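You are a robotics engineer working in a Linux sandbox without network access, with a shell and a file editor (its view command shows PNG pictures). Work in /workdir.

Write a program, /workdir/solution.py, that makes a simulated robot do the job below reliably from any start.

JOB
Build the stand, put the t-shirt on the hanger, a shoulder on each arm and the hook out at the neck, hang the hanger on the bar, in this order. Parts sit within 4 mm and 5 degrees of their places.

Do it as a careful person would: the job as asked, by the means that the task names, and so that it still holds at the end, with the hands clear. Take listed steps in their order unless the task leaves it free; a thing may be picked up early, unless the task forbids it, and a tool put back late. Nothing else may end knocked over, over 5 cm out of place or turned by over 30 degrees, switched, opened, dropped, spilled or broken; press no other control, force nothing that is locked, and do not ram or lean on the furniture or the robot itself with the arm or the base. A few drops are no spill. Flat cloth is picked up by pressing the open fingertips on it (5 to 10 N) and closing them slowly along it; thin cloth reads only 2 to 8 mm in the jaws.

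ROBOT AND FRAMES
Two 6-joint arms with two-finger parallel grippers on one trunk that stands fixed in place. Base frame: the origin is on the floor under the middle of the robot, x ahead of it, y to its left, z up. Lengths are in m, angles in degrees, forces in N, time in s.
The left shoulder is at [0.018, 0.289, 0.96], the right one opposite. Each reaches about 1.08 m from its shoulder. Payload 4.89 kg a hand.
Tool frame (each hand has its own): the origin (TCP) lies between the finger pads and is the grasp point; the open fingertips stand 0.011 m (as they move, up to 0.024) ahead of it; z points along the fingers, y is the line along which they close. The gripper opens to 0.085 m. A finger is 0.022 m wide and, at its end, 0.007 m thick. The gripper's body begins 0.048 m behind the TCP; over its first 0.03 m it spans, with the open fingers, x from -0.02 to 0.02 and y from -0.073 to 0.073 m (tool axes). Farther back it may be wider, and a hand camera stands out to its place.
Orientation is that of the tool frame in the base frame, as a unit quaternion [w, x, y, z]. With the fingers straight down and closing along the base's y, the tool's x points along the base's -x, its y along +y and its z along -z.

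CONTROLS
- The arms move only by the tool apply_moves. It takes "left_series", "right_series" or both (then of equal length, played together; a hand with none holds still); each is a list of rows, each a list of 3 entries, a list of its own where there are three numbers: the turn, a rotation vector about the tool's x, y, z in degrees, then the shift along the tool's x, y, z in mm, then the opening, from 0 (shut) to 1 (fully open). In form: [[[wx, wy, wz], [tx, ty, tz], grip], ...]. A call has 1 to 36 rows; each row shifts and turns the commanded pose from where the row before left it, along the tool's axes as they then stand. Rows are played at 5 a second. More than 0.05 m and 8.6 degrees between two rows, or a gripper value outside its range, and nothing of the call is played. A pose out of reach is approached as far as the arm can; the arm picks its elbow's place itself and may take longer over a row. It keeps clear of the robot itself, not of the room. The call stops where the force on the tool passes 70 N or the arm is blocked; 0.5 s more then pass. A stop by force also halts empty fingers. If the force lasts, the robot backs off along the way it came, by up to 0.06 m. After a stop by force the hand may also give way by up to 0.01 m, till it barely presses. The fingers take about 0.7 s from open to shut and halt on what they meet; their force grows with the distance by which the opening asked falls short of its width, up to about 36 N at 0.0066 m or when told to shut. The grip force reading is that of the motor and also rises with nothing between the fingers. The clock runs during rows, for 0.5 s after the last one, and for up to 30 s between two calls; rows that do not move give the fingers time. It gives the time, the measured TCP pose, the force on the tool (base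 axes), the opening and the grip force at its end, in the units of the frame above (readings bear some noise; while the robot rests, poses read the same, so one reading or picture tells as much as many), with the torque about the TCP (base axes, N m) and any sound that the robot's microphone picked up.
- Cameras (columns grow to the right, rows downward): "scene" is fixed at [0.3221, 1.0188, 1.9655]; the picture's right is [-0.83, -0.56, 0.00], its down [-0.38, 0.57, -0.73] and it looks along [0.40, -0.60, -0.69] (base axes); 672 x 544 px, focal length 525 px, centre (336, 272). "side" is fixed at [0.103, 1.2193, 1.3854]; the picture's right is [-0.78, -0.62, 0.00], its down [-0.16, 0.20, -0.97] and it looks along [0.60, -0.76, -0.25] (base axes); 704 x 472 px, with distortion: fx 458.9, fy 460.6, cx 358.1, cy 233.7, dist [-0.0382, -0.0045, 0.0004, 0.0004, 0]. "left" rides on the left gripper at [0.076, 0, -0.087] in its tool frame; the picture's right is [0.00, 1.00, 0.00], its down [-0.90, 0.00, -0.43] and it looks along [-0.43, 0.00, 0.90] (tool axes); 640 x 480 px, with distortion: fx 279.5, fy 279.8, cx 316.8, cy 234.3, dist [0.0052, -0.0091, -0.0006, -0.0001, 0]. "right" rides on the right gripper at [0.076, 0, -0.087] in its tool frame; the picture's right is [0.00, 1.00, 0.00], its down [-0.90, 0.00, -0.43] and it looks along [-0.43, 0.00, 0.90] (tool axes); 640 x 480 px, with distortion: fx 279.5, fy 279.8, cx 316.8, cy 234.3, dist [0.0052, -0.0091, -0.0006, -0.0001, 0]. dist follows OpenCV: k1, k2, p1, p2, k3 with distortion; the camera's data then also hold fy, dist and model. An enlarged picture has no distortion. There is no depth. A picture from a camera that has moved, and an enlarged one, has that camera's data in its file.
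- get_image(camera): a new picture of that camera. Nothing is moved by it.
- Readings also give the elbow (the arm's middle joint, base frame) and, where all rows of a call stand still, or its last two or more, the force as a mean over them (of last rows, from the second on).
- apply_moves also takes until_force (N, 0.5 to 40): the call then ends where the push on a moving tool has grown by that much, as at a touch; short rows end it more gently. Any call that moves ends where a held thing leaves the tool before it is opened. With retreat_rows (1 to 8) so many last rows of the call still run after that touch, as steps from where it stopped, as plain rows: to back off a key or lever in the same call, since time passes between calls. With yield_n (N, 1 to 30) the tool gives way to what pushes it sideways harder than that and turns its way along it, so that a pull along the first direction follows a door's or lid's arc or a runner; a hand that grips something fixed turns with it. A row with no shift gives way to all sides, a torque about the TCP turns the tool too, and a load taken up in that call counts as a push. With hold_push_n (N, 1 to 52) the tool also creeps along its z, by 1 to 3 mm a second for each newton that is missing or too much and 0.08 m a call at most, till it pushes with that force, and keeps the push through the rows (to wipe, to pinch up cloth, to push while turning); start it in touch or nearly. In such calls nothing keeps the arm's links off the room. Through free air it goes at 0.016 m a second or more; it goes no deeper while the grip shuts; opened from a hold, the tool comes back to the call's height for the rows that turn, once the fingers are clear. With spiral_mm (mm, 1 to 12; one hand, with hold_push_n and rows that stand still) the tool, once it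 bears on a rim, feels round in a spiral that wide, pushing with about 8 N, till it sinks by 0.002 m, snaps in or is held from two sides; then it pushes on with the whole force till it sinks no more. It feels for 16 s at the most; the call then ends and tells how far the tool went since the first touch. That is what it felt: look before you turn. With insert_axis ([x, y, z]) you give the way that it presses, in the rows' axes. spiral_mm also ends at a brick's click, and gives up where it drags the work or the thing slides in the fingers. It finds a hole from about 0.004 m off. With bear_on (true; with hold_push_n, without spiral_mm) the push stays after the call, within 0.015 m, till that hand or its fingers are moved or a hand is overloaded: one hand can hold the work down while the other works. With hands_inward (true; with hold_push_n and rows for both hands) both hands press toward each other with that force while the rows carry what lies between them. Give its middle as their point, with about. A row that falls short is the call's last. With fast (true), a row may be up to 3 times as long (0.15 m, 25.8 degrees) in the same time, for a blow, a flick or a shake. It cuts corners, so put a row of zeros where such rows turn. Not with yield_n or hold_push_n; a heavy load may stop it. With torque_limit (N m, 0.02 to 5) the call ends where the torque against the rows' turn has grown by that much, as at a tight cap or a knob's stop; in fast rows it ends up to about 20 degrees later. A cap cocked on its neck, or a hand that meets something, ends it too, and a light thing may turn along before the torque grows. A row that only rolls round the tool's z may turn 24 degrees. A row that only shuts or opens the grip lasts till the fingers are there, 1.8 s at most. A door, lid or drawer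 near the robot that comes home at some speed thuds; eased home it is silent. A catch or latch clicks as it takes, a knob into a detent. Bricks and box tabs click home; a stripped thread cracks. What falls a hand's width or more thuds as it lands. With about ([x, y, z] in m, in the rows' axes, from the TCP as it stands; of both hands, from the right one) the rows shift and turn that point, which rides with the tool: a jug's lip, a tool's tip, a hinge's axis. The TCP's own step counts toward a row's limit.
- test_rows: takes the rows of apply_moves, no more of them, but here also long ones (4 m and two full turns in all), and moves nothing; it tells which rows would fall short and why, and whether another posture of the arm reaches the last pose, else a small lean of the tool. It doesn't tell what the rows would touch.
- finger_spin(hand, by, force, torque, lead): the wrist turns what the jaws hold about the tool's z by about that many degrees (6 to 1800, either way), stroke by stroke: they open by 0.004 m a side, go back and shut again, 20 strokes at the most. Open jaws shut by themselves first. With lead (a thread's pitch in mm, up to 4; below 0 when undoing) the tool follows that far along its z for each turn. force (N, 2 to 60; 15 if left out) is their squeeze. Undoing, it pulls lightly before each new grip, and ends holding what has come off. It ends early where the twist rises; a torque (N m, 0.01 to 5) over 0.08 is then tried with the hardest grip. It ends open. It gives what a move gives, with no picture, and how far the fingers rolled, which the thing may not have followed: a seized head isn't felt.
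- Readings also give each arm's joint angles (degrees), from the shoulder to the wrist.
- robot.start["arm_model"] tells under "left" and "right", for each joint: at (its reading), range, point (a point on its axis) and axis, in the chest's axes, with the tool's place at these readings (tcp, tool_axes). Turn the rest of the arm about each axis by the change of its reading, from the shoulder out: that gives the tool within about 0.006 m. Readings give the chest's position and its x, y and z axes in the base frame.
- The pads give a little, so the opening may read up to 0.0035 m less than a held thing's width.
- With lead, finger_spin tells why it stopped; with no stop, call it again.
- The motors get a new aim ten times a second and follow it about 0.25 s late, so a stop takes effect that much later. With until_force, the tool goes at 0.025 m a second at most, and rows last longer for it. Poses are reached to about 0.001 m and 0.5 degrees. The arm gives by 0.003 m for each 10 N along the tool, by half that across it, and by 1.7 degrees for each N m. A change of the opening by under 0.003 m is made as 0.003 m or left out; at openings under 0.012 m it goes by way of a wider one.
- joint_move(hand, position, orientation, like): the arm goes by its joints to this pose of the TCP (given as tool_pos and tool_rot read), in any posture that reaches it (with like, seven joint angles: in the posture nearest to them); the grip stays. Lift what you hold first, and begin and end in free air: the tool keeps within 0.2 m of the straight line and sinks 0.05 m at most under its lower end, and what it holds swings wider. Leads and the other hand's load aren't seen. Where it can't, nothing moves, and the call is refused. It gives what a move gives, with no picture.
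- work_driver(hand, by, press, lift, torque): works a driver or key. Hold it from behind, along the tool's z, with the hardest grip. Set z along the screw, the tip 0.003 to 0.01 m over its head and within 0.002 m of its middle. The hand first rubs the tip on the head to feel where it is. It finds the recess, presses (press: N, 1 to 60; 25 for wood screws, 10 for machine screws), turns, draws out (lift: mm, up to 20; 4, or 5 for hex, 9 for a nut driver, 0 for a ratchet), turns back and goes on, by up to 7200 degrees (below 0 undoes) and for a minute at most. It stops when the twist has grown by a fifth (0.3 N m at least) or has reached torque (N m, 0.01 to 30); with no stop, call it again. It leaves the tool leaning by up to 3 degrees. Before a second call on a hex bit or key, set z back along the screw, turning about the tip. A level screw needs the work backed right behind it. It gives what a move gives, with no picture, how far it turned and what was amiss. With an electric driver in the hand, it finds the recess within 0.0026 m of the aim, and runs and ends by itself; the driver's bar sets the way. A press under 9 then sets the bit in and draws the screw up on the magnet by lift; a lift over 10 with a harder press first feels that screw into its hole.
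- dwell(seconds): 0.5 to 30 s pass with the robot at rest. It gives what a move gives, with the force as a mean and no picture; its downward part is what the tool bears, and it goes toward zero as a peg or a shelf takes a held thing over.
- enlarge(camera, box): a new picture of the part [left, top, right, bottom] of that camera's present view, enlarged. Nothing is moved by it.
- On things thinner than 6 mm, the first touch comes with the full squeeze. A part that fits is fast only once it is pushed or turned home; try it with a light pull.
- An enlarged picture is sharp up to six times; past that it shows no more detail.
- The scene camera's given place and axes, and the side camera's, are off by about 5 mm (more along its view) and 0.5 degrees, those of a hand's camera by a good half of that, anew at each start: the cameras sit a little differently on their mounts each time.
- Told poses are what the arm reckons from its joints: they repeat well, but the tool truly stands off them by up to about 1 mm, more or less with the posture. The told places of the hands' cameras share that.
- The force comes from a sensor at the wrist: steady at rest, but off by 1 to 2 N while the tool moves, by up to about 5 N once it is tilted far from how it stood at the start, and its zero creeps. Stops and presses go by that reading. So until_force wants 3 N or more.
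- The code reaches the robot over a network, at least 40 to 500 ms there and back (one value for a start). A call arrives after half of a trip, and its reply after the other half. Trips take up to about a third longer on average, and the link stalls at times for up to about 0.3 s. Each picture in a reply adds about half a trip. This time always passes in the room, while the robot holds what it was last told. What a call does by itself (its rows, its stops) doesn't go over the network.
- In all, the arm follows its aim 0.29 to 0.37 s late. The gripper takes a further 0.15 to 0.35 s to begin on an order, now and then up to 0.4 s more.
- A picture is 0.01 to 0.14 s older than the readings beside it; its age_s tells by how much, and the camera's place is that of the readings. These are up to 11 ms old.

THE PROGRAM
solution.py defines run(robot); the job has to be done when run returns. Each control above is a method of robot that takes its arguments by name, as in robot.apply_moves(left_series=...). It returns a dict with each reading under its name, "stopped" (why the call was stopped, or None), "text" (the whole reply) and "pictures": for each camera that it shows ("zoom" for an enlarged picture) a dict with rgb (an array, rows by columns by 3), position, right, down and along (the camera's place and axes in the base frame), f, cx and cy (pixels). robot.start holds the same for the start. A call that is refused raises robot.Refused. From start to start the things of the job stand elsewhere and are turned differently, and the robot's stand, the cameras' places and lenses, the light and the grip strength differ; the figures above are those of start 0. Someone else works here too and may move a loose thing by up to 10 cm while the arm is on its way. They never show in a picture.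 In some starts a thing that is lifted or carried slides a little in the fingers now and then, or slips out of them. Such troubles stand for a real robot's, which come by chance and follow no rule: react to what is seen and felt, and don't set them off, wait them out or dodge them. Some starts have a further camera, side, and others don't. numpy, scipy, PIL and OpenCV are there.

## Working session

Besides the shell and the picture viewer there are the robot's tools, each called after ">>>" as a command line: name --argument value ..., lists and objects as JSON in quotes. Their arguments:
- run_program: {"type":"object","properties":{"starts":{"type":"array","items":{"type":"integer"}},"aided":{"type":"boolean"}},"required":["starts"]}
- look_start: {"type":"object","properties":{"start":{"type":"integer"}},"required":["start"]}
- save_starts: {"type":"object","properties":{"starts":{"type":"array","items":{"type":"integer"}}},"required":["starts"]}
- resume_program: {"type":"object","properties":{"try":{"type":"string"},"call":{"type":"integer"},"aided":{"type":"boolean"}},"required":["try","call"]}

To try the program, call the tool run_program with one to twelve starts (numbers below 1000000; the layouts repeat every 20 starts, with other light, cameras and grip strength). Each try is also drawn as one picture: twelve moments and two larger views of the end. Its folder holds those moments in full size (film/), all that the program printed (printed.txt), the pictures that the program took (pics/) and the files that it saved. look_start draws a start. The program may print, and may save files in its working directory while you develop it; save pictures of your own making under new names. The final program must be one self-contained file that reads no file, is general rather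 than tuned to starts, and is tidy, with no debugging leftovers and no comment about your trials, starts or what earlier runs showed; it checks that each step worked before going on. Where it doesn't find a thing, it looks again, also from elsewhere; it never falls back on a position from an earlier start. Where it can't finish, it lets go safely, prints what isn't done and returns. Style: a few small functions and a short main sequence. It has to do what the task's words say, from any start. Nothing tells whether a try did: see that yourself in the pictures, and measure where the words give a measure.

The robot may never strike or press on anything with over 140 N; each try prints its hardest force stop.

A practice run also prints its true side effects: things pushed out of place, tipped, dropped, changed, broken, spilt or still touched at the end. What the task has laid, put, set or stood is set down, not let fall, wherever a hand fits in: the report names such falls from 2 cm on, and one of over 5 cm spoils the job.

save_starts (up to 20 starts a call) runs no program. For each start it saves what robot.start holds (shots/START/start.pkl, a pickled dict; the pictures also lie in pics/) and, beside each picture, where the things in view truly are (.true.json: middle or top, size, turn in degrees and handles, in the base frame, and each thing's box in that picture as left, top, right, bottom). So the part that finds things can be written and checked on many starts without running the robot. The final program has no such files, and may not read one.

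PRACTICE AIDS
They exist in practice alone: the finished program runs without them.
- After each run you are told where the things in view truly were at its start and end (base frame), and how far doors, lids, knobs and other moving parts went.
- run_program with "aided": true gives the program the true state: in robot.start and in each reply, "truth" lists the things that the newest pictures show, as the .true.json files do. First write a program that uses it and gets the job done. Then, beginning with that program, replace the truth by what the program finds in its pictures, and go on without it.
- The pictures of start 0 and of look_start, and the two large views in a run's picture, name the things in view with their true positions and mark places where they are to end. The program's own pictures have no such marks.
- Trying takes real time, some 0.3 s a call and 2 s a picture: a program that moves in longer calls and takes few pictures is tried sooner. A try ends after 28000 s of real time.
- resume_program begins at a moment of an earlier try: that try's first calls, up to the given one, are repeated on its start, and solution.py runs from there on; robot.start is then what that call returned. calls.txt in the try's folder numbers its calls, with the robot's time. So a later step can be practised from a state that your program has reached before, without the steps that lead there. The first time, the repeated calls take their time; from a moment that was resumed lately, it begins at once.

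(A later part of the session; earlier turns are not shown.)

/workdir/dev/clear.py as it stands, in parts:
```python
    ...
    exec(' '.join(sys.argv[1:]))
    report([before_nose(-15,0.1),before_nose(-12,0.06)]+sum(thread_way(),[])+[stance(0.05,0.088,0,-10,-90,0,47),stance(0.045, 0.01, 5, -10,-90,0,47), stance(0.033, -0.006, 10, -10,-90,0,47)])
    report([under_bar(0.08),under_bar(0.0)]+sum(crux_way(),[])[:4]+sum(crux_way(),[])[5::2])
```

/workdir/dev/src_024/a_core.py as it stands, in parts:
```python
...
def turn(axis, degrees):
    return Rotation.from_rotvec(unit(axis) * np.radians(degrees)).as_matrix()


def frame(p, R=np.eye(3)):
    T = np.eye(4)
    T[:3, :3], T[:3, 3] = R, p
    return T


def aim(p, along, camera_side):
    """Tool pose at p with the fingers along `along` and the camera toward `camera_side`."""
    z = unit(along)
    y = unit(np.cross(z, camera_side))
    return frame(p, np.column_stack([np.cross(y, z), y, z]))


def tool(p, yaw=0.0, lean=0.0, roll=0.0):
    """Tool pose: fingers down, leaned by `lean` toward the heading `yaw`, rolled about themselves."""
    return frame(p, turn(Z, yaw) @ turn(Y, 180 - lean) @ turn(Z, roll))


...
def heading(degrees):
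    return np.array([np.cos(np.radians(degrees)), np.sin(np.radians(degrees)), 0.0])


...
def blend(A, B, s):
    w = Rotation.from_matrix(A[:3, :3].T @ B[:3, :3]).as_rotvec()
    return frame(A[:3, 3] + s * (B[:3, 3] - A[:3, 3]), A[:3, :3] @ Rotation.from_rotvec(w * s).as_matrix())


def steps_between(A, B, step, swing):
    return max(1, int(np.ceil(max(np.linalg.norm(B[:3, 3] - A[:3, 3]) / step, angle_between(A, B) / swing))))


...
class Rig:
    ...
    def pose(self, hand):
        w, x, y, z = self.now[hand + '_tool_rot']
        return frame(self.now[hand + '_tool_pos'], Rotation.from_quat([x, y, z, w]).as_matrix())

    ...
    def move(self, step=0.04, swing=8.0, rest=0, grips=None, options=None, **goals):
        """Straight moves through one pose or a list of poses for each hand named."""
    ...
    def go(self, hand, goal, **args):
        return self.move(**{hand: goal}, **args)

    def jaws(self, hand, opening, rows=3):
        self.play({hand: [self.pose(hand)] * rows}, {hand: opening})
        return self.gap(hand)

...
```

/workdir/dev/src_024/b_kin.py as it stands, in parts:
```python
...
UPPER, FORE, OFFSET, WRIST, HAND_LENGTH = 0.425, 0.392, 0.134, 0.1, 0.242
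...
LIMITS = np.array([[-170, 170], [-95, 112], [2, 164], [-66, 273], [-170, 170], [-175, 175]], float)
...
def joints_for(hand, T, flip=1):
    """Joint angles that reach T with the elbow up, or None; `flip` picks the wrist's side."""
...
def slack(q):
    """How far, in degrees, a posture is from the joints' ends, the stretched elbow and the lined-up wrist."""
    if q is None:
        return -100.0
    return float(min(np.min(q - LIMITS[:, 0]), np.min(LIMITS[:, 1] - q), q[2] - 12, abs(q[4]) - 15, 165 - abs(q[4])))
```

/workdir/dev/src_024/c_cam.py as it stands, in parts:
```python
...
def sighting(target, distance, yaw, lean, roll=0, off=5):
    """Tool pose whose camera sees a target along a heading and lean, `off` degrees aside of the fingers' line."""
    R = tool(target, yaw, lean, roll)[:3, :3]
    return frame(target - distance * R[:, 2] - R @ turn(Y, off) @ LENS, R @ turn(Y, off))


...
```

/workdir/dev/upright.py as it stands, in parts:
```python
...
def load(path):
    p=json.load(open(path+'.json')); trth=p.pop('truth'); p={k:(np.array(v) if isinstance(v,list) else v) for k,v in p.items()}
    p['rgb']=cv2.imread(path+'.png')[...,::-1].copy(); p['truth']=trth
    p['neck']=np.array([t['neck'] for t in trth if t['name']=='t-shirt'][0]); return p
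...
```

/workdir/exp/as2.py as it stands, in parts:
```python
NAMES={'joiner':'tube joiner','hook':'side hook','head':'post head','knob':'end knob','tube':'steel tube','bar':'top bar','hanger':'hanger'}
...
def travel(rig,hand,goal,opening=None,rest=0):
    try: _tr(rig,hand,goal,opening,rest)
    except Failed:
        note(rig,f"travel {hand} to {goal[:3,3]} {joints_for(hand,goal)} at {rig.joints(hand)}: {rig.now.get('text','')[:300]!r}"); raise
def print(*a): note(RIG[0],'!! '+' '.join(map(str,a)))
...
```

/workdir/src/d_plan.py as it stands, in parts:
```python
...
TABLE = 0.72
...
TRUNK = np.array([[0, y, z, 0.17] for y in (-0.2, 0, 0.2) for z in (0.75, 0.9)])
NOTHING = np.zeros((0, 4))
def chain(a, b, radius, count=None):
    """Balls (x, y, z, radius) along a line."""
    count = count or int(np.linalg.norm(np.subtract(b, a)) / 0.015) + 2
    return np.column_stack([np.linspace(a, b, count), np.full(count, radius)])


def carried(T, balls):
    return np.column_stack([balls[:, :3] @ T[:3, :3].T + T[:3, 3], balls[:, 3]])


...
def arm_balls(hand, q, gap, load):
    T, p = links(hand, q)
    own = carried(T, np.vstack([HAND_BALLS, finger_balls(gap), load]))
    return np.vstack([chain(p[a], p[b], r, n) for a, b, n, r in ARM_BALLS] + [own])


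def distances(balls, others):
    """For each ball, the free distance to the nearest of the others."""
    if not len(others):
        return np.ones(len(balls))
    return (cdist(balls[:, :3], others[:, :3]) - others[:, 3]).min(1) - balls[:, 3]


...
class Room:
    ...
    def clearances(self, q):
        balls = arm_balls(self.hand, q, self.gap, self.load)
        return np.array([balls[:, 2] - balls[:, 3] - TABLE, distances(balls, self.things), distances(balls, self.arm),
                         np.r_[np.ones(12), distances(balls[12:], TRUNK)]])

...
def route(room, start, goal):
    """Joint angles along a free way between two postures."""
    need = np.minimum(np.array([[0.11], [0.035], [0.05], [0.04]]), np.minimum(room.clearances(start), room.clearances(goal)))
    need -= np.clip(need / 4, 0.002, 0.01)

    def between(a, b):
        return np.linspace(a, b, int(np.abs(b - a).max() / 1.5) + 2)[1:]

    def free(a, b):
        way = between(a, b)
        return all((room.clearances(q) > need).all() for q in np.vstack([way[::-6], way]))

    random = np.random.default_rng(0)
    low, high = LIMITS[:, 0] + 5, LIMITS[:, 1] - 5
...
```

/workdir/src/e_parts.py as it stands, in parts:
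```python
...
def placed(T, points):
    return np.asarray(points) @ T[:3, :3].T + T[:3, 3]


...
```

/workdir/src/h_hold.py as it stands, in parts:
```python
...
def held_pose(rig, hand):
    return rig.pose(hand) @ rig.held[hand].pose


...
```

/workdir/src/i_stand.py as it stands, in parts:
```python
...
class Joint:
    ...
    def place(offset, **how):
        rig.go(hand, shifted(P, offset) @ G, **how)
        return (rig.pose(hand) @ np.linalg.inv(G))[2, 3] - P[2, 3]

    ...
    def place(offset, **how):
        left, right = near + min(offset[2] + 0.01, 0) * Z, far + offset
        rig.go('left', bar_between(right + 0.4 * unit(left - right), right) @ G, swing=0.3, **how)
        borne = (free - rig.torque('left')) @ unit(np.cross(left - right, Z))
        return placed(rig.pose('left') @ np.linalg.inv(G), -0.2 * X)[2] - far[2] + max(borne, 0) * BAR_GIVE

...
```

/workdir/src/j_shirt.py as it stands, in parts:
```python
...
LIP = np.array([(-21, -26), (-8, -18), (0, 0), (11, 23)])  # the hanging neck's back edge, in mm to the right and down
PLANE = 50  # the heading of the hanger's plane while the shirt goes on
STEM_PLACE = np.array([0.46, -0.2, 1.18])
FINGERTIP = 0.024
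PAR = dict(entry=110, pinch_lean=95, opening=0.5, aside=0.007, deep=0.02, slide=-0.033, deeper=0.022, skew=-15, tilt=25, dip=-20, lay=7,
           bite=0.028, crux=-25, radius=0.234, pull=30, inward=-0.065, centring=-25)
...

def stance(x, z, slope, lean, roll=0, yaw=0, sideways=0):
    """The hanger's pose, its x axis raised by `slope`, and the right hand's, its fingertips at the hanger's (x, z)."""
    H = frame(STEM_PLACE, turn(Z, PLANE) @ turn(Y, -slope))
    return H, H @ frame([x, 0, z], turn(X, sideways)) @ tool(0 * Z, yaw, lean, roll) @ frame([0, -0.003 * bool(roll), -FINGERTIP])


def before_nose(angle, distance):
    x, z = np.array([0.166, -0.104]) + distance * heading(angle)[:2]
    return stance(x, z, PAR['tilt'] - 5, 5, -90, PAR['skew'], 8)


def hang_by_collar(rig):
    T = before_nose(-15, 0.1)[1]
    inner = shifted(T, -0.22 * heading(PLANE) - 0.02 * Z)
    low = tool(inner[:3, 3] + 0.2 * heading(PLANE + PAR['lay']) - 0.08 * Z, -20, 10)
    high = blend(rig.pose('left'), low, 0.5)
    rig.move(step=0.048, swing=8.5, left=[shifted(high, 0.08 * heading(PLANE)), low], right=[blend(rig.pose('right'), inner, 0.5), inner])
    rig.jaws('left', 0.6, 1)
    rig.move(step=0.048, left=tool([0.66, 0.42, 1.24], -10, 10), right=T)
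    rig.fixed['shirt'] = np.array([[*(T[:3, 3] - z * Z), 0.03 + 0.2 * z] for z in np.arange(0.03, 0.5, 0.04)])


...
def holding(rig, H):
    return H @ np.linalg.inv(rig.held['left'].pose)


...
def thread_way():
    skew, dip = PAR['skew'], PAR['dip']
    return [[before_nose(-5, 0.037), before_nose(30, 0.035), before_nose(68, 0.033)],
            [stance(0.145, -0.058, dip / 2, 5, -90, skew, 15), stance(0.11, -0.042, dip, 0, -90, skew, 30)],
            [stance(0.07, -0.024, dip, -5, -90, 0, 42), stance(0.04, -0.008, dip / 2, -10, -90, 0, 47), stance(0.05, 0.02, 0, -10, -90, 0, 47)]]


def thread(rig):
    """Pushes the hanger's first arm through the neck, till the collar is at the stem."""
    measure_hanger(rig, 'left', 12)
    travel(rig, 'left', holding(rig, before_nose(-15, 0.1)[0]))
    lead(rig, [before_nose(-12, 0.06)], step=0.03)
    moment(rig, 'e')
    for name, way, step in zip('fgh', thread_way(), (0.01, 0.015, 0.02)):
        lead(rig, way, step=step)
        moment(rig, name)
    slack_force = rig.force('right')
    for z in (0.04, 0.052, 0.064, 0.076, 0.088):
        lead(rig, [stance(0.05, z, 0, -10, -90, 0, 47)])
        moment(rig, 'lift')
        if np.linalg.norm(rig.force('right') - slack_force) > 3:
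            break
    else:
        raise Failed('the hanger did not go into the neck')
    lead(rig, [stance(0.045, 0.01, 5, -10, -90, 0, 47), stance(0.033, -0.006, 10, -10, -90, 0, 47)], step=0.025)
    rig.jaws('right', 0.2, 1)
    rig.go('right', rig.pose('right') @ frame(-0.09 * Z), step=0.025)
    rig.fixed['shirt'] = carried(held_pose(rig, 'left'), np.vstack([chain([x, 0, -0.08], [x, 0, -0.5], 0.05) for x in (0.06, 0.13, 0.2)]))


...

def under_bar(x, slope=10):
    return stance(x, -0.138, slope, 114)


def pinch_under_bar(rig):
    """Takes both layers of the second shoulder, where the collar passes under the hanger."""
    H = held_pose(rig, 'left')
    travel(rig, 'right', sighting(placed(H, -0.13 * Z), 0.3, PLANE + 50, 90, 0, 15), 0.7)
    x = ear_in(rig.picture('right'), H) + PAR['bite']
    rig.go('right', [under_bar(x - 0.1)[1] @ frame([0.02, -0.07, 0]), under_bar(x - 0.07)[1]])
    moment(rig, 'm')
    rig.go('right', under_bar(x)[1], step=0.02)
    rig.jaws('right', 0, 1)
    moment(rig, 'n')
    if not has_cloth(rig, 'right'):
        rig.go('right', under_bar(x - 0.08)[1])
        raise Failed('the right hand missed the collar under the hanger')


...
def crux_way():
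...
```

```bash
cd /workdir && cat > dev/place.py <<'E'
exec(open('/workdir/dev/lib.py').read())
posts=[]; racks=[]
for n in range(20):
    th={}
    for f in glob.glob(f'/workdir/shots/{n}/pics/*.true.json'):
        for x in json.load(open(f))['things']: th[x['name']]=x
    b=th['rail base']; c=np.array([*b['centre'][:2],0]); d=0.2*heading(b['yaw'])
    posts+=[chain(c+s*d+0.72*Z,c+s*d+1.45*Z,0.015,15) for s in (1,-1)]+[chain(c-1.25*d+1.43*Z,c+1.25*d+1.43*Z,0.02,12)]
    racks.append([(k,v['centre'],v['size'],v['yaw']) for k,v in th.items() if 'rack' in k])
posts=np.vstack(posts)
def rate(way):
    out=[]
    for H,T in way:
        qr=joints_for('right',T)
        if slack(qr)<0: return None
        R=arm_balls('right',qr,0.002,NOTHING)
        for lean in (8,25):
            al=turn(X,-lean)@-Y; ql=joints_for('left',H@aim(-0.006*al,al,-Z))
            if slack(ql)<0: return None
            L=arm_balls('left',ql,0.006,NOTHING); B=np.vstack([L[12:],R[12:]])
            out.append([slack(ql),slack(qr),1000*distances(L[:23],R).min(),1000*distances(R[:23],L).min(),1000*distances(B,TRUNK).min(),1000*distances(B,posts).min(),1000*(B[:,2]-B[:,3]-TABLE).min()])
    return np.min(out,0).round()
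def search(wayf,planes,xs,ys,zs,top=8):
    global PLANE,STEM_PLACE
    res=[]
    for PLANE,x,y,z in product(planes,xs,ys,zs):
        STEM_PLACE=np.array([x,y,z]); r=rate(wayf())
        if r is not None: res.append((round((r/[25,25,30,30,80,50,50]).min(),2),PLANE,x,y,z,r.astype(int).tolist()))
    for r in sorted(res,reverse=True)[:top]: print(r)
    print()
if __name__=='__main__':
    print(posts[:,0].min(), [(round(r[0][1][0],2),round(r[0][1][1],2),round(r[0][3])) for r in racks if r], racks[0])
    search(lambda:[before_nose(-15,0.1)]+sum(thread_way(),[])[::2]+[stance(0.05,0.088,0,-10,-90,0,47)],(35,50,65,80),(0.46,0.51,0.56,0.6),(-0.2,-0.1,0,0.1,0.2),(1.18,1.26,1.34),12)
    search(lambda:[under_bar(-0.08),under_bar(0.05)]+sum(crux_way(),[])[::2],(20,35,50,65),(0.51,0.56,0.61,0.66),(-0.2,-0.1,0,0.1,0.2),(1.18,1.26,1.34),12)
E
time python3 dev/place.py
```

```text
0.8082977511558638 [] []
(np.float64(0.8), 50, 0.46, -0.2, 1.18, [20, 23, 116, 83, 67, 102, 187])
(np.float64(0.76), 35, 0.51, -0.2, 1.18, [21, 19, 160, 84, 148, 50, 187])
(np.float64(0.76), 35, 0.46, -0.2, 1.18, [19, 34, 157, 84, 99, 98, 187])
(np.float64(0.52), 35, 0.51, -0.1, 1.18, [13, 13, 169, 81, 150, 46, 188])
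(np.float64(0.48), 50, 0.46, -0.1, 1.18, [12, 12, 130, 84, 59, 90, 187])
(np.float64(0.44), 65, 0.46, -0.2, 1.18, [21, 11, 60, 60, 37, 89, 189])
(np.float64(0.4), 35, 0.46, -0.1, 1.18, [10, 30, 165, 80, 100, 95, 188])
(np.float64(0.04), 35, 0.46, -0.2, 1.26, [28, 1, 157, 71, 128, 96, 267])
(np.float64(-0.77), 80, 0.46, -0.2, 1.18, [20, 1, -23, -23, 24, 97, 196])

(np.float64(0.24), 65, 0.51, -0.2, 1.26, [33, 6, 24, 48, 114, 219, 145])
(np.float64(0.24), 65, 0.51, -0.2, 1.18, [24, 6, 24, 46, 82, 219, 65])
(np.float64(0.08), 65, 0.51, -0.2, 1.34, [37, 2, 24, 75, 159, 219, 225])
(np.float64(0.04), 65, 0.56, -0.2, 1.26, [36, 1, 29, 61, 159, 170, 143])
(np.float64(0.04), 65, 0.56, -0.2, 1.18, [27, 1, 29, 46, 131, 170, 63])
(np.float64(0.04), 50, 0.51, -0.1, 1.18, [14, 1, 34, 57, 103, 255, 19])
(np.float64(0.04), 35, 0.56, -0.2, 1.18, [24, 1, 37, 55, 131, 205, 15])

real	0m1.719s
user	0m1.735s
sys	0m0.172s
```

```bash
cd /workdir && cat > /tmp/t2.py <<'E'
__name__='x'
exec(open('/workdir/dev/place.py').read())
np.set_printoptions(precision=0)
search(lambda:[before_nose(-15,0.08)]+sum(thread_way(),[])[::2]+[stance(0.05,0.088,0,-10,-90,0,47)],(20,28,35,42,50),(0.48,0.51,0.54,0.57),(-0.3,-0.25,-0.2,-0.1,0),(1.08,1.13,1.18),14)
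search(lambda:[under_bar(-0.07),under_bar(0.05)]+sum(crux_way(),[])[::2],(35,42,50,58,65,75),(0.48,0.51,0.56,0.61,0.66),(-0.35,-0.3,-0.25,-0.2,-0.1),(1.18,1.26,1.34),14)
PLANE=50; STEM_PLACE=np.array([0.56,-0.2,1.26])
for H,T in [under_bar(-0.07),under_bar(0.05)]+sum(crux_way(),[])[::2]: print(joints_for('right',T))
import json
print([(x['name'],x['centre'],x['size']) for x in json.load(open(glob.glob('shots/1/pics/*scene.true.json')[0]))['things'] if x['name'] not in NAMES.values()])
E
python3 /tmp/t2.py
```

```text
(np.float64(1.2), 20, 0.51, -0.3, 1.18, [30, 33, 169, 83, 196, 65, 189])
(np.float64(1.16), 28, 0.48, -0.3, 1.18, [29, 30, 157, 82, 135, 94, 187])
(np.float64(1.12), 20, 0.48, -0.3, 1.18, [28, 34, 169, 83, 165, 94, 189])
(np.float64(1.04), 35, 0.51, -0.3, 1.13, [27, 26, 151, 82, 133, 61, 137])
(np.float64(1.04), 35, 0.48, -0.3, 1.18, [30, 26, 129, 82, 111, 90, 187])
(np.float64(1.04), 28, 0.51, -0.3, 1.18, [31, 26, 163, 82, 165, 66, 187])
(np.float64(1.04), 28, 0.51, -0.3, 1.13, [26, 30, 163, 82, 157, 66, 137])
(np.float64(1.04), 20, 0.51, -0.3, 1.13, [26, 35, 169, 83, 188, 65, 139])
(np.float64(1.0), 42, 0.48, -0.25, 1.18, [25, 25, 133, 82, 98, 92, 187])
(np.float64(1.0), 35, 0.48, -0.3, 1.13, [25, 26, 144, 82, 102, 90, 137])
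(np.float64(1.0), 20, 0.51, -0.25, 1.18, [25, 34, 168, 81, 199, 56, 190])
(np.float64(0.96), 35, 0.48, -0.25, 1.18, [24, 30, 153, 82, 121, 79, 187])
(np.float64(0.96), 28, 0.48, -0.25, 1.18, [24, 34, 164, 83, 145, 68, 188])
(np.float64(0.96), 28, 0.48, -0.3, 1.13, [24, 30, 161, 82, 126, 94, 137])

(np.float64(0.56), 58, 0.51, -0.3, 1.26, [41, 14, 29, 41, 122, 239, 161])
(np.float64(0.56), 58, 0.51, -0.3, 1.18, [34, 14, 29, 34, 89, 239, 81])
(np.float64(0.56), 58, 0.48, -0.25, 1.26, [35, 14, 30, 33, 92, 263, 147])
(np.float64(0.56), 58, 0.48, -0.25, 1.18, [27, 14, 30, 33, 58, 263, 67])
(np.float64(0.56), 50, 0.51, -0.35, 1.26, [37, 14, 33, 35, 135, 263, 159])
(np.float64(0.56), 50, 0.51, -0.35, 1.18, [39, 14, 32, 32, 105, 263, 79])
(np.float64(0.52), 65, 0.51, -0.3, 1.18, [33, 13, 16, 16, 79, 224, 99])
(np.float64(0.52), 65, 0.48, -0.25, 1.34, [33, 13, 16, 30, 138, 242, 244])
(np.float64(0.52), 65, 0.48, -0.25, 1.26, [33, 13, 16, 20, 90, 243, 164])
(np.float64(0.5), 65, 0.51, -0.3, 1.26, [33, 13, 15, 15, 122, 223, 179])
(np.float64(0.48), 65, 0.51, -0.25, 1.26, [35, 12, 20, 43, 115, 213, 161])
(np.float64(0.48), 65, 0.51, -0.25, 1.18, [29, 12, 20, 39, 79, 212, 81])
(np.float64(0.48), 58, 0.51, -0.35, 1.34, [19, 12, 16, 16, 176, 259, 259])
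(np.float64(0.48), 58, 0.51, -0.35, 1.26, [26, 12, 16, 16, 133, 258, 179])

[-21.  39. 123. -44.  38.  59.]
[ -4.  44. 109. -68.  48.  37.]
[-39.  12. 127. -47.  11.  83.]
[-38. -35. 117.  83.  56. -88.]
[-34. -32. 109.  80.  64. -84.]
[-29. -28. 101.  76.  72. -78.]
[-23. -24.  92.  71.  80. -73.]
[-17. -18.  83.  65.  88. -67.]
[-11. -12.  72.  57.  95. -60.]
[ -5.  -5.  63.  53.  97. -54.]
[  2.  -2.  69.  71.  86. -47.]Traceback (most recent call last):
  File "/tmp/t2.py", line 9, in <module>
    print([(x['name'],x['centre'],x['size']) for x in json.load(open(glob.glob('shots/1/pics/*scene.true.json')[0]))['things'] if x['name'] not in NAMES.values()])
                                  ~^^^^^^^^
KeyError: 'size'
```

```bash
cd /workdir && python3 - <<'E'
import json,glob,numpy as np
for n in range(20):
    th={}
    for f in glob.glob(f'/workdir/shots/{n}/pics/*.true.json'):
        for x in json.load(open(f))['things']: th[(x['name'],tuple(x['centre']))]=x
    t=[x for x in th.values() if x['name'] in('steel tube','top bar')]
    print(n,np.mean([x['centre'] for x in t],0)[:2].round(2),round(t[0]['yaw']),[(x['name'],np.round(x['centre'][:2],2).tolist()) for x in th.values() if x['name'] not in ('steel tube','top bar','tube joiner','side hook','post head','end knob','hanger','t-shirt','rail base')])
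E
```

```text
0 [ 0.76 -0.34] -75 []
1 [ 0.8  -0.59] -100 []
2 [ 0.81 -0.46] -87 []
3 [ 0.81 -0.35] -99 []
4 [ 0.82 -0.39] -73 []
5 [ 0.86 -0.4 ] -98 []
6 [ 0.82 -0.43] -92 []
7 [ 0.87 -0.49] -72 []
8 [ 0.84 -0.4 ] -97 []
9 [ 0.82 -0.48] -99 []
10 [ 0.8  -0.47] -86 []
11 [ 0.71 -0.4 ] -95 []
12 [ 0.79 -0.42] -98 []
13 [ 0.91 -0.47] -106 []
14 [ 0.85 -0.31] -97 []
15 [ 0.81 -0.46] -109 []
16 [ 0.77 -0.38] -99 []
17 [ 0.84 -0.43] -109 []
18 [ 0.78 -0.45] -96 []
19 [ 0.93 -0.47] -107 []
```

View /workdir/start0/pics/000_scene.png

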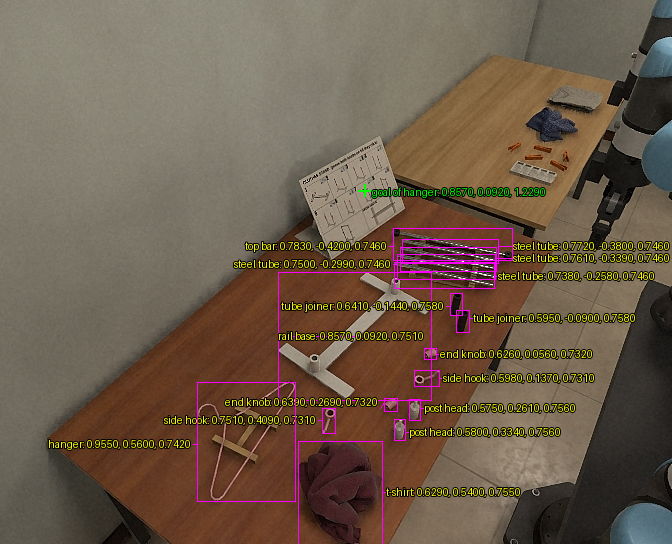

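```bash
cd /workdir && python3 - <<'E'
s=open('src/j_shirt.py').read()
def rep(a,b,n=1):
    global s
    assert s.count(a)>=1,a
    s=s.replace(a,b)
rep("PLANE = 50  # the heading of the hanger's plane while the shirt goes on\nSTEM_PLACE = np.array([0.46, -0.2, 1.18])","PLANE = 35  # the heading of the hanger's plane while its first arm goes in\nSTEM_PLACE = np.array([0.5, -0.28, 1.18])")
a=s.index("def stance("); b=s.index("def hang_by_collar")
s=s[:a]+'''def over_arm(x, z, slope, lean=-10, yaw=0, sideways=47):
    """The hanger's pose, its x axis raised by `slope`, and the right hand's, its fingertips at the hanger's (x, z)."""
    H = frame(STEM_PLACE, turn(Z, PLANE) @ turn(Y, -slope))
    return H, H @ frame([x, 0, z], turn(X, sideways)) @ tool(0 * Z, yaw, lean, -90) @ frame([0, -0.003, -FINGERTIP])


def before_nose(angle, distance):
    x, z = np.array([0.166, -0.104]) + distance * heading(angle)[:2]
    return over_arm(x, z, PAR['tilt'] - 5, 5, PAR['skew'], 8)


'''+s[b:]
rep("[stance(0.145, -0.058, dip / 2, 5, -90, skew, 15), stance(0.11, -0.042, dip, 0, -90, skew, 30)]","[over_arm(0.145, -0.058, dip / 2, 5, skew, 15), over_arm(0.11, -0.042, dip, 0, skew, 30)]")
rep("[stance(0.07, -0.024, dip, -5, -90, 0, 42), stance(0.04, -0.008, dip / 2, -10, -90, 0, 47), stance(0.05, 0.02, 0, -10, -90, 0, 47)]","[over_arm(0.07, -0.024, dip, -5, 0, 42), over_arm(0.04, -0.008, dip / 2), over_arm(0.05, 0.02, 0)]")
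rep("stance(0.05, z, 0, -10, -90, 0, 47)","over_arm(0.05, z, 0)")
rep("[stance(0.045, 0.01, 5, -10, -90, 0, 47), stance(0.033, -0.006, 10, -10, -90, 0, 47)]","[over_arm(0.045, 0.01, 5), over_arm(0.033, -0.006, 10)]")
rep("def under_bar(x, slope=10):",'''def stance(x, z, slope, lean):
    """The hanger's pose and the right hand's, with the hanger's plane between the jaws."""
    H = frame(STEM_PLACE + 0.04 * Z, turn(Z, 57) @ turn(Y, -slope))
    return H, H @ tool([x, 0, z], 0, lean) @ frame(-FINGERTIP * Z)


def under_bar(x, slope=10):''')
rep("""    rig.fixed['shirt'] = carried(held_pose(rig, 'left'), np.vstack([chain([x, 0, -0.08], [x, 0, -0.5], 0.05) for x in (0.06, 0.13, 0.2)]))
""","")
rep("""    H = held_pose(rig, 'left')
    travel(rig, 'right', sighting(placed(H, -0.13 * Z), 0.3, PLANE + 50, 90, 0, 15), 0.7)
""","""    H = under_bar(0)[0]
    rig.move(left=holding(rig, H), right=H @ np.linalg.inv(held_pose(rig, 'left')) @ rig.pose('right'))
    rig.fixed['shirt'] = carried(H, np.vstack([chain([x, 0, -0.08], [x, 0, -0.5], 0.05) for x in (0.06, 0.13, 0.2)]))
    travel(rig, 'right', sighting(placed(H, -0.13 * Z), 0.3, 100, 90, 0, 15), 0.7)
""")
rep("""    rig.go('right', [under_bar(x - 0.1)[1] @ frame([0.02, -0.07, 0]), under_bar(x - 0.07)[1]])
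""","""    travel(rig, 'right', under_bar(x - 0.07)[1])
""")
open('src/j_shirt.py','w').write(s)
E
sed -i 's/stance(0.05,0.088,0,-10,-90,0,47)/over_arm(0.05,0.088,0)/; s/stance(0.045, 0.01, 5, -10,-90,0,47), stance(0.033, -0.006, 10, -10,-90,0,47)/over_arm(0.045,0.01,5),over_arm(0.033,-0.006,10)/' dev/clear.py dev/place.py
./build.sh exp/dev.py exp/as2.py exp/sh15.py; timeout 500 python3 dev/fake.py 1 2 5 10 11 12 13 16 18 | sed 's/np.float64//g' | cut -c1-700
```

```text
1 haL-0/104 CLOSE 93.1 ((0.016), 'left', 1, 4) CLOSE 98.8 ((0.009), 'left', 1, 3) CLOSE 100.3 ((0.009), 'right', 1, 0) 
run:1872 > shirt_test:1859 > again:1831 > <lambda>:1859 > pinch_under_bar:1619 > move:159 > _pl:64 > arm_balls:350 > links:201 TypeError("'NoneType' object is not subscriptable")
2 haL-2/116 CLOSE 90.1 ((0.016), 'left', 1, 4) CLOSE 95.8 ((0.009), 'left', 1, 3) CLOSE 97.3 ((0.009), 'right', 1, 0) 
run:1872 > shirt_test:1859 > again:1831 > <lambda>:1859 > pinch_under_bar:1619 > move:159 > _pl:64 > arm_balls:350 > links:201 TypeError("'NoneType' object is not subscriptable")
5 SLACK left 53.6 6 [26.502 52.799  4.591 68.33  93.329  7.18 ]
SLACK left 56.5 0 None
SLACK left 57.4 0 None
haL0/98 CLOSE 92.5 ((0.016), 'left', 1, 4) CLOSE 98.2 ((0.009), 'left', 1, 3) CLOSE 99.7 ((0.009), 'right', 1, 0) 
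run:1872 > shirt_test:1859 > again:1831 > <lambda>:1859 > pinch_under_bar:1619 > move:159 > _pl:64 > arm_balls:350 > links:201 TypeError("'NoneType' object is not subscriptable")
10 haL-0/104 CLOSE 98.0 ((0.016), 'left', 1, 4) CLOSE 103.7 ((0.009), 'left', 1, 3) CLOSE 105.2 ((0.009), 'right', 1, 0) 
run:1872 > shirt_test:1859 > again:1831 > <lambda>:1859 > pinch_under_bar:1619 > move:159 > _pl:64 > arm_balls:350 > links:201 TypeError("'NoneType' object is not subscriptable")
11 haL0/98 CLOSE 90.1 ((0.016), 'left', 1, 6) CLOSE 96.2 ((0.009), 'left', 1, 3) CLOSE 97.7 ((0.009), 'right', 1, 0) 
run:1872 > shirt_test:1859 > again:1831 > <lambda>:1859 > pinch_under_bar:1619 > move:159 > _pl:64 > arm_balls:350 > links:201 TypeError("'NoneType' object is not subscriptable")
12 haL-1/107 CLOSE 107.7 ((0.016), 'left', 1, 6) CLOSE 113.8 ((0.009), 'left', 1, 3) CLOSE 115.3 ((0.009), 'right', 1, 0) 
run:1872 > shirt_test:1859 > again:1831 > <lambda>:1859 > pinch_under_bar:1619 > move:159 > _pl:64 > arm_balls:350 > links:201 TypeError("'NoneType' object is not subscriptable")
13 haL-0/104 CLOSE 96.4 ((0.016), 'left', 1, 7) CLOSE 102.9 ((0.009), 'left', 1, 3) CLOSE 104.4 ((0.009), 'right', 1, 0) 
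run:1872 > shirt_test:1859 > again:1831 > <lambda>:1859 > pinch_under_bar:1619 > move:159 > _pl:64 > arm_balls:350 > links:201 TypeError("'NoneType' object is not subscriptable")
16 haL0/98 SLACK left 71.6 47 None
CLOSE 96.4 ((0.016), 'left', 1, 7) CLOSE 102.9 ((0.009), 'left', 1, 3) CLOSE 104.4 ((0.009), 'right', 1, 0) 
run:1872 > shirt_test:1859 > again:1831 > <lambda>:1859 > pinch_under_bar:1619 > move:159 > _pl:64 > arm_balls:350 > links:201 TypeError("'NoneType' object is not subscriptable")
18 haL0/98 CLOSE 69.3 ((0.015), 'left', 0, 0) CLOSE 91.5 ((0.016), 'left', 1, 7) CLOSE 98.0 ((0.009), 'left', 1, 3) CLOSE 99.5 ((0.009), 'right', 1, 0) 
run:1872 > shirt_test:1859 > again:1831 > <lambda>:1859 > pinch_under_bar:1619 > move:159 > _pl:64 > arm_balls:350 > links:201 TypeError("'NoneType' object is not subscriptable")5 left t=53.6 bad None
5 left t=56.5 bad None
```

```bash
cd /workdir && cat src/b_kin.py
```

```text
# ---------------------------------------------------------------- the arms

SHOULDER = np.array([0.06, 0.42, 0.96])
UPPER, FORE, OFFSET, WRIST, HAND_LENGTH = 0.425, 0.392, 0.134, 0.1, 0.242
TOOL_AT_ZERO = np.array([[-1.0, 0, 0], [0, 0, -1], [0, -1, 0]])
LIMITS = np.array([[-170, 170], [-95, 112], [2, 164], [-66, 273], [-170, 170], [-175, 175]], float)
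MIRROR = np.diag([1.0, -1, 1, 1])


def rot(k, degrees):
    c, s = np.cos(np.radians(degrees)), np.sin(np.radians(degrees))
    i, j = (k + 1) % 3, (k + 2) % 3
    R = np.eye(3)
    R[i, i], R[i, j], R[j, i], R[j, j] = c, -s, s, c
    return R


def links(hand, q):
    """Tool pose and the corner points of the arm for six joint angles."""
    R1 = rot(2, -q[0])
    R2 = R1 @ rot(1, q[1])
    R3 = R2 @ rot(1, q[2])
    R4 = R3 @ rot(1, -q[3])
    R = R4 @ rot(0, q[4]) @ rot(1, q[5]) @ TOOL_AT_ZERO
    out = R1[:, 1]
    elbow = SHOULDER + UPPER * R2[:, 2]
    fore = elbow + FORE * R3[:, 2]
    knee = fore - OFFSET * out
    wrist = knee + WRIST * R4[:, 0]
    T = frame(wrist + HAND_LENGTH * R[:, 2], R)
    points = np.array([SHOULDER - 0.138 * out, elbow - 0.138 * out, elbow - 0.007 * out, fore - 0.007 * out, knee, wrist])
    return (T, points) if hand == 'left' else (MIRROR @ T @ MIRROR, points * [1, -1, 1])


def joints_for(hand, T, flip=1):
    """Joint angles that reach T with the elbow up, or None; `flip` picks the wrist's side."""
    T = T if hand == 'left' else MIRROR @ T @ MIRROR
    w = T[:3, 3] - HAND_LENGTH * T[:3, 2] - SHOULDER
    radius = np.hypot(w[0], w[1])
    if radius < OFFSET + 0.01:
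        return None
    swing = np.degrees(np.arctan2(w[1], w[0]) + np.arcsin(OFFSET / radius))
    R1 = rot(2, -swing)
    w, R = R1 @ w, R1 @ T[:3, :3] @ TOOL_AT_ZERO.T
    q5 = flip * np.degrees(np.arccos(np.clip(R[1, 1], -1, 1)))
    pitch = np.arctan2(flip * R[0, 1], flip * R[2, 1])
    q6 = np.degrees(np.arctan2(flip * R[1, 0], -flip * R[1, 2]))
    x, z = w[0] - WRIST * np.cos(pitch), w[2] + WRIST * np.sin(pitch)
    c = (x * x + z * z - UPPER ** 2 - FORE ** 2) / (2 * UPPER * FORE)
    if abs(c) > 1:
        return None
    q3 = np.arccos(c)
    q2 = np.arctan2(x, z) - np.arctan2(FORE * np.sin(q3), UPPER + FORE * np.cos(q3))
    q4 = wrap(np.degrees(q2 + q3 - pitch) - 103.5) + 103.5
    return np.array([-swing, np.degrees(q2), np.degrees(q3), q4, q5, q6])


def slack(q):
    """How far, in degrees, a posture is from the joints' ends, the stretched elbow and the lined-up wrist."""
    if q is None:
        return -100.0
    return float(min(np.min(q - LIMITS[:, 0]), np.min(LIMITS[:, 1] - q), q[2] - 12, abs(q[4]) - 15, 165 - abs(q[4])))
```

```bash
cd /workdir && python3 - <<'E'
def rep(f,a,b):
    s=open(f).read(); assert a in s,a; open(f,'w').write(s.replace(a,b))
rep('src/b_kin.py',"""the stretched elbow and the lined-up wrist.\"\"\"
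    if q is None:
        return -100.0
    return float(min(np.min(q - LIMITS[:, 0]), np.min(LIMITS[:, 1] - q), q[2] - 12, abs(q[4]) - 15, 165 - abs(q[4])))""",
"""the stretched elbow and lined-up axes.\"\"\"
    if q is None:
        return -100.0
    ahead = np.sin(np.radians([q[1], q[1] + q[2], 90 + q[1] + q[2] - q[3]])) @ [UPPER, FORE, WRIST]
    return float(min(*(q - LIMITS[:, 0]), *(LIMITS[:, 1] - q), q[2] - 12, abs(q[4]) - 15, 165 - abs(q[4]), 400 * (ahead - 0.08)))""")
rep('src/d_plan.py',"return all((room.clearances(q) > need).all() for q","return all(slack(q) > least and (room.clearances(q) > need).all() for q")
rep('src/d_plan.py',"    need -= np.clip(need / 4, 0.002, 0.01)\n","    need -= np.clip(need / 4, 0.002, 0.01)\n    least = min(slack(start), slack(goal), 1) - 1\n")
rep('src/j_shirt.py',"""    rig.move(left=holding(rig, H), right=H @ np.linalg.inv(held_pose(rig, 'left')) @ rig.pose('right'))
    rig.fixed['shirt'] = carried(H, np.vstack([chain([x, 0, -0.08], [x, 0, -0.5], 0.05) for x in (0.06, 0.13, 0.2)]))
    travel(rig, 'right', sighting(placed(H, -0.13 * Z), 0.3, 100, 90, 0, 15), 0.7)
""","""    rig.fixed['shirt'] = carried(held_pose(rig, 'left'), np.vstack([chain([x, 0, -0.08], [x, 0, -0.5], 0.05) for x in (0.06, 0.13, 0.2)]))
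    travel(rig, 'right', sighting(placed(H, -0.13 * Z), 0.3, 100, 90, 0, 15), 0.7)
    rig.go('left', holding(rig, H), rest=2)
""")
rep('src/j_shirt.py',"lay=7,","lay=22,")
rep('exp/sh15.py',"lay=30","lay=45")
rep('exp/sh15.py',"lay=-20","lay=5")
E
./build.sh exp/dev.py exp/as2.py exp/sh15.py; timeout 500 python3 dev/fake.py 1 2 5 10 11 12 13 16 18 | sed 's/np.float64//g' | cut -c1-700
```

```text
1 ok 149.6 calls 64 cpu 2 haL-0/104 CLOSE 92.9 ((0.016), 'left', 1, 4) CLOSE 98.6 ((0.009), 'left', 1, 3) CLOSE 100.1 ((0.009), 'right', 1, 0) SLACK right 119.7 9 [ -65.051  -13.792  127.628   26.285   32.075 -177.925]

2 ok 146.4 calls 64 cpu 2 haL-2/116 CLOSE 89.9 ((0.016), 'left', 1, 4) CLOSE 95.6 ((0.009), 'left', 1, 3) CLOSE 97.1 ((0.009), 'right', 1, 0) CLOSE 114.3 ((-0.006), 'right', 1, 2) CLOSE 115.8 ((-0.006), 'right', 1, 0) SLACK right 116.7 8 [ -65.051  -13.792  127.628   26.285   32.075 -177.925]

5 ok 148.4 calls 64 cpu 2 haL0/98 CLOSE 92.1 ((0.016), 'left', 1, 4) CLOSE 97.8 ((0.009), 'left', 1, 3) CLOSE 99.3 ((0.009), 'right', 1, 0) SLACK right 118.5 9 [ -65.051  -13.792  127.628   26.285   32.075 -177.925]

10 ok 154.3 calls 65 cpu 2 haL-0/104 CLOSE 98.0 ((0.016), 'left', 1, 4) CLOSE 103.7 ((0.009), 'left', 1, 3) CLOSE 105.2 ((0.009), 'right', 1, 0) SLACK right 124.4 9 [ -65.051  -13.792  127.628   26.285   32.075 -177.925]

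11 ok 147.4 calls 64 cpu 1 haL0/98 CLOSE 90.1 ((0.016), 'left', 1, 6) CLOSE 96.2 ((0.009), 'left', 1, 3) CLOSE 97.7 ((0.009), 'right', 1, 0) SLACK right 117.3 9 [-64.802  -9.742 130.094  27.507  31.834 177.583]

12 ok 164.8 calls 66 cpu 2 haL-1/107 CLOSE 107.5 ((0.016), 'left', 1, 6) CLOSE 113.6 ((0.009), 'left', 1, 3) CLOSE 115.1 ((0.009), 'right', 1, 0) CLOSE 132.3 ((0.014), 'right', 1, 2) CLOSE 133.8 ((0.014), 'right', 1, 0) SLACK right 134.7 9 [-64.802  -9.742 130.094  27.507  31.834 177.583]

13 ok 158.3 calls 65 cpu 1 haL-0/104 CLOSE 100.6 ((0.016), 'left', 1, 7) CLOSE 107.1 ((0.009), 'left', 1, 3) CLOSE 108.6 ((0.009), 'right', 1, 0) SLACK right 128.2 9 [-64.802  -9.742 130.094  27.507  31.834 177.583]

16 ok 150.0 calls 64 cpu 1 haL0/98 CLOSE 92.1 ((0.016), 'left', 1, 7) CLOSE 98.6 ((0.009), 'left', 1, 3) CLOSE 100.1 ((0.009), 'right', 1, 0) 
18 ok 149.4 calls 64 cpu 1 haL0/98 CLOSE 69.5 ((0.015), 'left', 0, 0) CLOSE 91.7 ((0.016), 'left', 1, 7) CLOSE 98.2 ((0.009), 'left', 1, 3) CLOSE 99.7 ((0.009), 'right', 1, 0) 
```

```bash
cd /workdir && cat > /tmp/t2.py <<'E'
__name__='x'
exec(open('/workdir/dev/place.py').read())
np.set_printoptions(precision=0)
def stance(x, z, slope, lean):
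    H = frame(STEM_PLACE, turn(Z, PLANE) @ turn(Y, -slope))
    return H, H @ tool([x, 0, z], 0, lean) @ frame(-FINGERTIP * Z)
def fine(way): return [(blend(a[0],b[0],s),blend(a[1],b[1],s)) for a,b in zip(way,way[1:]) for s in np.linspace(0,1,1+steps_between(a[1],b[1],0.2,8))]
search(lambda:fine([under_bar(-0.07),under_bar(0.05)]+sum(crux_way(),[])[::2]),(-10,5,20,35,50),(0.51,0.56,0.61,0.66),(-0.35,-0.28,-0.2,-0.1,0,0.1),(1.22,1.3),14)
E
python3 /tmp/t2.py
```

```text
(np.float64(0.12), 50, 0.56, -0.35, 1.3, [27, 3, 33, 59, 197, 213, 191])
(np.float64(0.12), 50, 0.56, -0.35, 1.22, [32, 3, 33, 43, 165, 213, 111])
(np.float64(0.08), 50, 0.51, -0.28, 1.3, [43, 2, 33, 54, 148, 256, 177])
(np.float64(0.08), 50, 0.51, -0.28, 1.22, [34, 2, 33, 46, 111, 256, 97])
(np.float64(0.04), 35, 0.51, -0.35, 1.3, [46, 1, 34, 40, 178, 229, 168])
(np.float64(0.04), 35, 0.51, -0.35, 1.22, [41, 1, 21, 21, 144, 228, 88])
(np.float64(0.0), 50, 0.51, -0.35, 1.3, [34, 0, 33, 34, 155, 263, 199])
(np.float64(0.0), 50, 0.51, -0.35, 1.22, [39, 0, 31, 31, 118, 263, 119])
(np.float64(0.0), 35, 0.66, 0.1, 1.22, [9, 0, 56, 152, 121, 100, 42])
(np.float64(0.0), 35, 0.51, -0.28, 1.22, [33, 0, 24, 24, 120, 240, 76])
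```

```bash
cd /workdir && sed -i '$d' /tmp/t2.py && cat >> /tmp/t2.py <<'E'
for PLANE,STEM_PLACE in ((20,np.array([0.62,-0.2,1.22])),(30,np.array([0.66,-0.1,1.22])),(10,np.array([0.7,-0.3,1.22]))):
  for H,T in [under_bar(-0.07),under_bar(0.05)]+sum(crux_way(),[])[:3]+sum(crux_way(),[])[-5::2]:
    q=joints_for('right',T); ql=joints_for('left',H@aim(0*Z,-Y,-Z)); print(q,round(slack(q)),ql,round(slack(ql)))
  print()
E
python3 /tmp/t2.py
```

```text
[ -1.  50. 124. -60.  73.  12.] 6 [ 27.  37.  80. 207.  47. -10.] 32
[  5.  52. 104. 281.  77.   9.] -8 [ 27.  37.  80. 207.  47. -10.] 32
[ -9.  27. 147. 276.  62.   6.] -3 [ 27.  37.  80. 207.  47.  12.] 32
[-20. -37. 154. 183.  53. -15.] 10 [ 27.  37.  80. 207.  47.  25.] 32
[ -9. -38. 131. 123.  74. -24.] 33 [ 27.  37.  80. 207.  47.  25.] 32
[  4.  -7.  70.  54.  93. -16.] 58 [ 27.  37.  80. 207.  47.  25.] 32
[  5.  -1.  69.  66.  91. -15.] 57 [ 27.  37.  80. 207.  47.  25.] 32
[  3. -13. 101. 117.  81. -15.] 63 [ 27.  37.  80. 207.  47.   0.] 32

[  8.  53. 111. -71.  72.  13.] -5 [ 19.  31.  90. 211.  49. -10.] 34
[ 13.  57.  89. 272.  76.  10.] 1 [ 19.  31.  90. 211.  49. -10.] 34
[  2.  30. 134. 266.  63.   6.] 7 [ 19.  31.  90. 211.  49.  12.] 34
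[ -5. -14. 144. 197.  57. -13.] 20 [ 19.  31.  90. 211.  49.  25.] 34
[  2. -23. 124. 132.  75. -24.] 40 [ 19.  31.  90. 211.  49.  25.] 34
[ 12.   4.  60.  55.  93. -18.] 48 [ 19.  31.  90. 211.  49.  25.] 34
[ 14.  10.  57.  65.  91. -16.] 45 [ 19.  31.  90. 211.  49.  25.] 34
[ 11.  -2.  92. 118.  81. -16.] 66 [ 19.  31.  90. 211.  49.   0.] 34

[ -9.  52. 116. -67.  74.  11.] -1 [ 29.  60.  38. 188.  39. -10.] 24
[ -5.  55.  95. 275.  78.   8.] -2 [ 29.  60.  38. 188.  39. -10.] 24
[-15.  29. 139. 269.  65.   5.] 4 [ 29.  60.  38. 188.  39.  12.] 24
[-22. -21. 148. 195.  60. -12.] 16 [ 29.  60.  38. 188.  39.  25.] 24
[-15. -28. 127. 130.  76. -21.] 37 [ 29.  60.  38. 188.  39.  25.] 24
[ -6.   0.  64.  55.  93. -15.] 52 [ 29.  60.  38. 188.  39.  25.] 24
[ -4.   6.  62.  66.  90. -14.] 50 [ 29.  60.  38. 188.  39.  25.] 24
[ -6.  -6.  96. 118.  82. -14.] 67 [ 29.  60.  38. 188.  39.   0.] 24
```

```bash
cd /workdir && head -7 /tmp/t2.py > /tmp/t3.py && cat >> /tmp/t3.py <<'E'
for sl in (10,0):
  search(lambda:fine([stance(-0.07,-0.138,sl,112),stance(0.05,-0.138,sl,112)]),(5,20,30,40,50),(0.5,0.54,0.58),(-0.28,-0.2,-0.1,0,0.1),(1.3,1.38,1.46),8)
search(lambda:fine(sum(crux_way(),[])[:3]),(5,20,30,40,50),(0.5,0.54,0.58),(-0.28,-0.2,-0.1,0,0.1),(1.22,1.3,1.38,1.46),8)
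search(lambda:fine(sum(crux_way(),[])[2::2]),(5,20,30,40,50),(0.5,0.54,0.58),(-0.28,-0.2,-0.1,0,0.1),(1.3,1.38,1.46),8)
E
python3 /tmp/t3.py | sed 's/np.float64//g'
```

```text
((0.84), 40, 0.58, 0.1, 1.46, [23, 21, 51, 149, 212, 172, 288])
((0.76), 50, 0.58, 0.1, 1.46, [38, 19, 42, 142, 254, 154, 291])
((0.76), 40, 0.54, 0.1, 1.46, [23, 19, 51, 148, 175, 210, 288])
((0.72), 50, 0.54, 0.1, 1.46, [38, 18, 42, 141, 215, 191, 290])
((0.72), 40, 0.5, 0.1, 1.46, [23, 18, 51, 146, 137, 247, 288])
((0.68), 30, 0.58, 0, 1.46, [24, 17, 51, 146, 196, 171, 288])
((0.64), 50, 0.5, 0.1, 1.46, [39, 16, 42, 139, 178, 228, 290])
((0.64), 30, 0.54, 0, 1.46, [25, 16, 50, 144, 161, 209, 288])

((1.28), 50, 0.58, 0.1, 1.46, [40, 32, 48, 149, 232, 199, 333])
((1.24), 50, 0.54, 0.1, 1.46, [41, 31, 47, 147, 197, 235, 332])
((1.2), 50, 0.5, 0.1, 1.46, [42, 30, 47, 145, 163, 271, 332])
((1.2), 40, 0.58, 0, 1.46, [40, 30, 48, 148, 194, 212, 332])
((1.16), 40, 0.54, 0, 1.46, [41, 29, 47, 146, 159, 249, 332])
((1.16), 40, 0.5, 0, 1.46, [43, 29, 47, 143, 126, 285, 332])
((1.16), 30, 0.58, -0.1, 1.46, [38, 29, 49, 149, 171, 165, 332])
((1.16), 30, 0.54, -0.1, 1.46, [40, 29, 48, 147, 139, 202, 332])

((1.76), 50, 0.54, 0.1, 1.46, [44, 44, 130, 236, 196, 263, 392])
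((1.64), 50, 0.58, 0.1, 1.46, [43, 41, 131, 238, 227, 224, 392])
((1.64), 50, 0.5, 0.1, 1.46, [45, 41, 130, 235, 166, 302, 392])
((1.6), 40, 0.58, 0, 1.46, [42, 40, 131, 238, 193, 226, 392])
((1.48), 50, 0.58, 0.1, 1.38, [37, 39, 131, 238, 180, 227, 312])
((1.48), 50, 0.54, 0.1, 1.38, [37, 37, 130, 236, 148, 266, 312])
((1.44), 40, 0.54, 0, 1.46, [44, 36, 131, 236, 163, 263, 392])
((1.32), 50, 0.5, 0.1, 1.38, [37, 33, 130, 235, 114, 305, 312])

((1.75), 50, 0.5, -0.28, 1.3, [46, 44, 61, 61, 140, 313, 316])
((1.68), 50, 0.54, -0.28, 1.3, [48, 42, 112, 112, 175, 273, 316])
((1.64), 50, 0.54, -0.2, 1.3, [41, 41, 167, 176, 184, 273, 315])
((1.64), 40, 0.58, -0.28, 1.3, [50, 41, 170, 172, 231, 229, 315])
((1.64), 40, 0.54, -0.28, 1.3, [47, 41, 117, 117, 195, 265, 315])
((1.6), 50, 0.58, -0.28, 1.3, [46, 40, 160, 160, 210, 234, 316])
((1.56), 40, 0.58, -0.2, 1.3, [43, 39, 170, 188, 239, 240, 315])
((1.56), 30, 0.58, -0.2, 1.3, [42, 39, 170, 193, 229, 220, 315])
```

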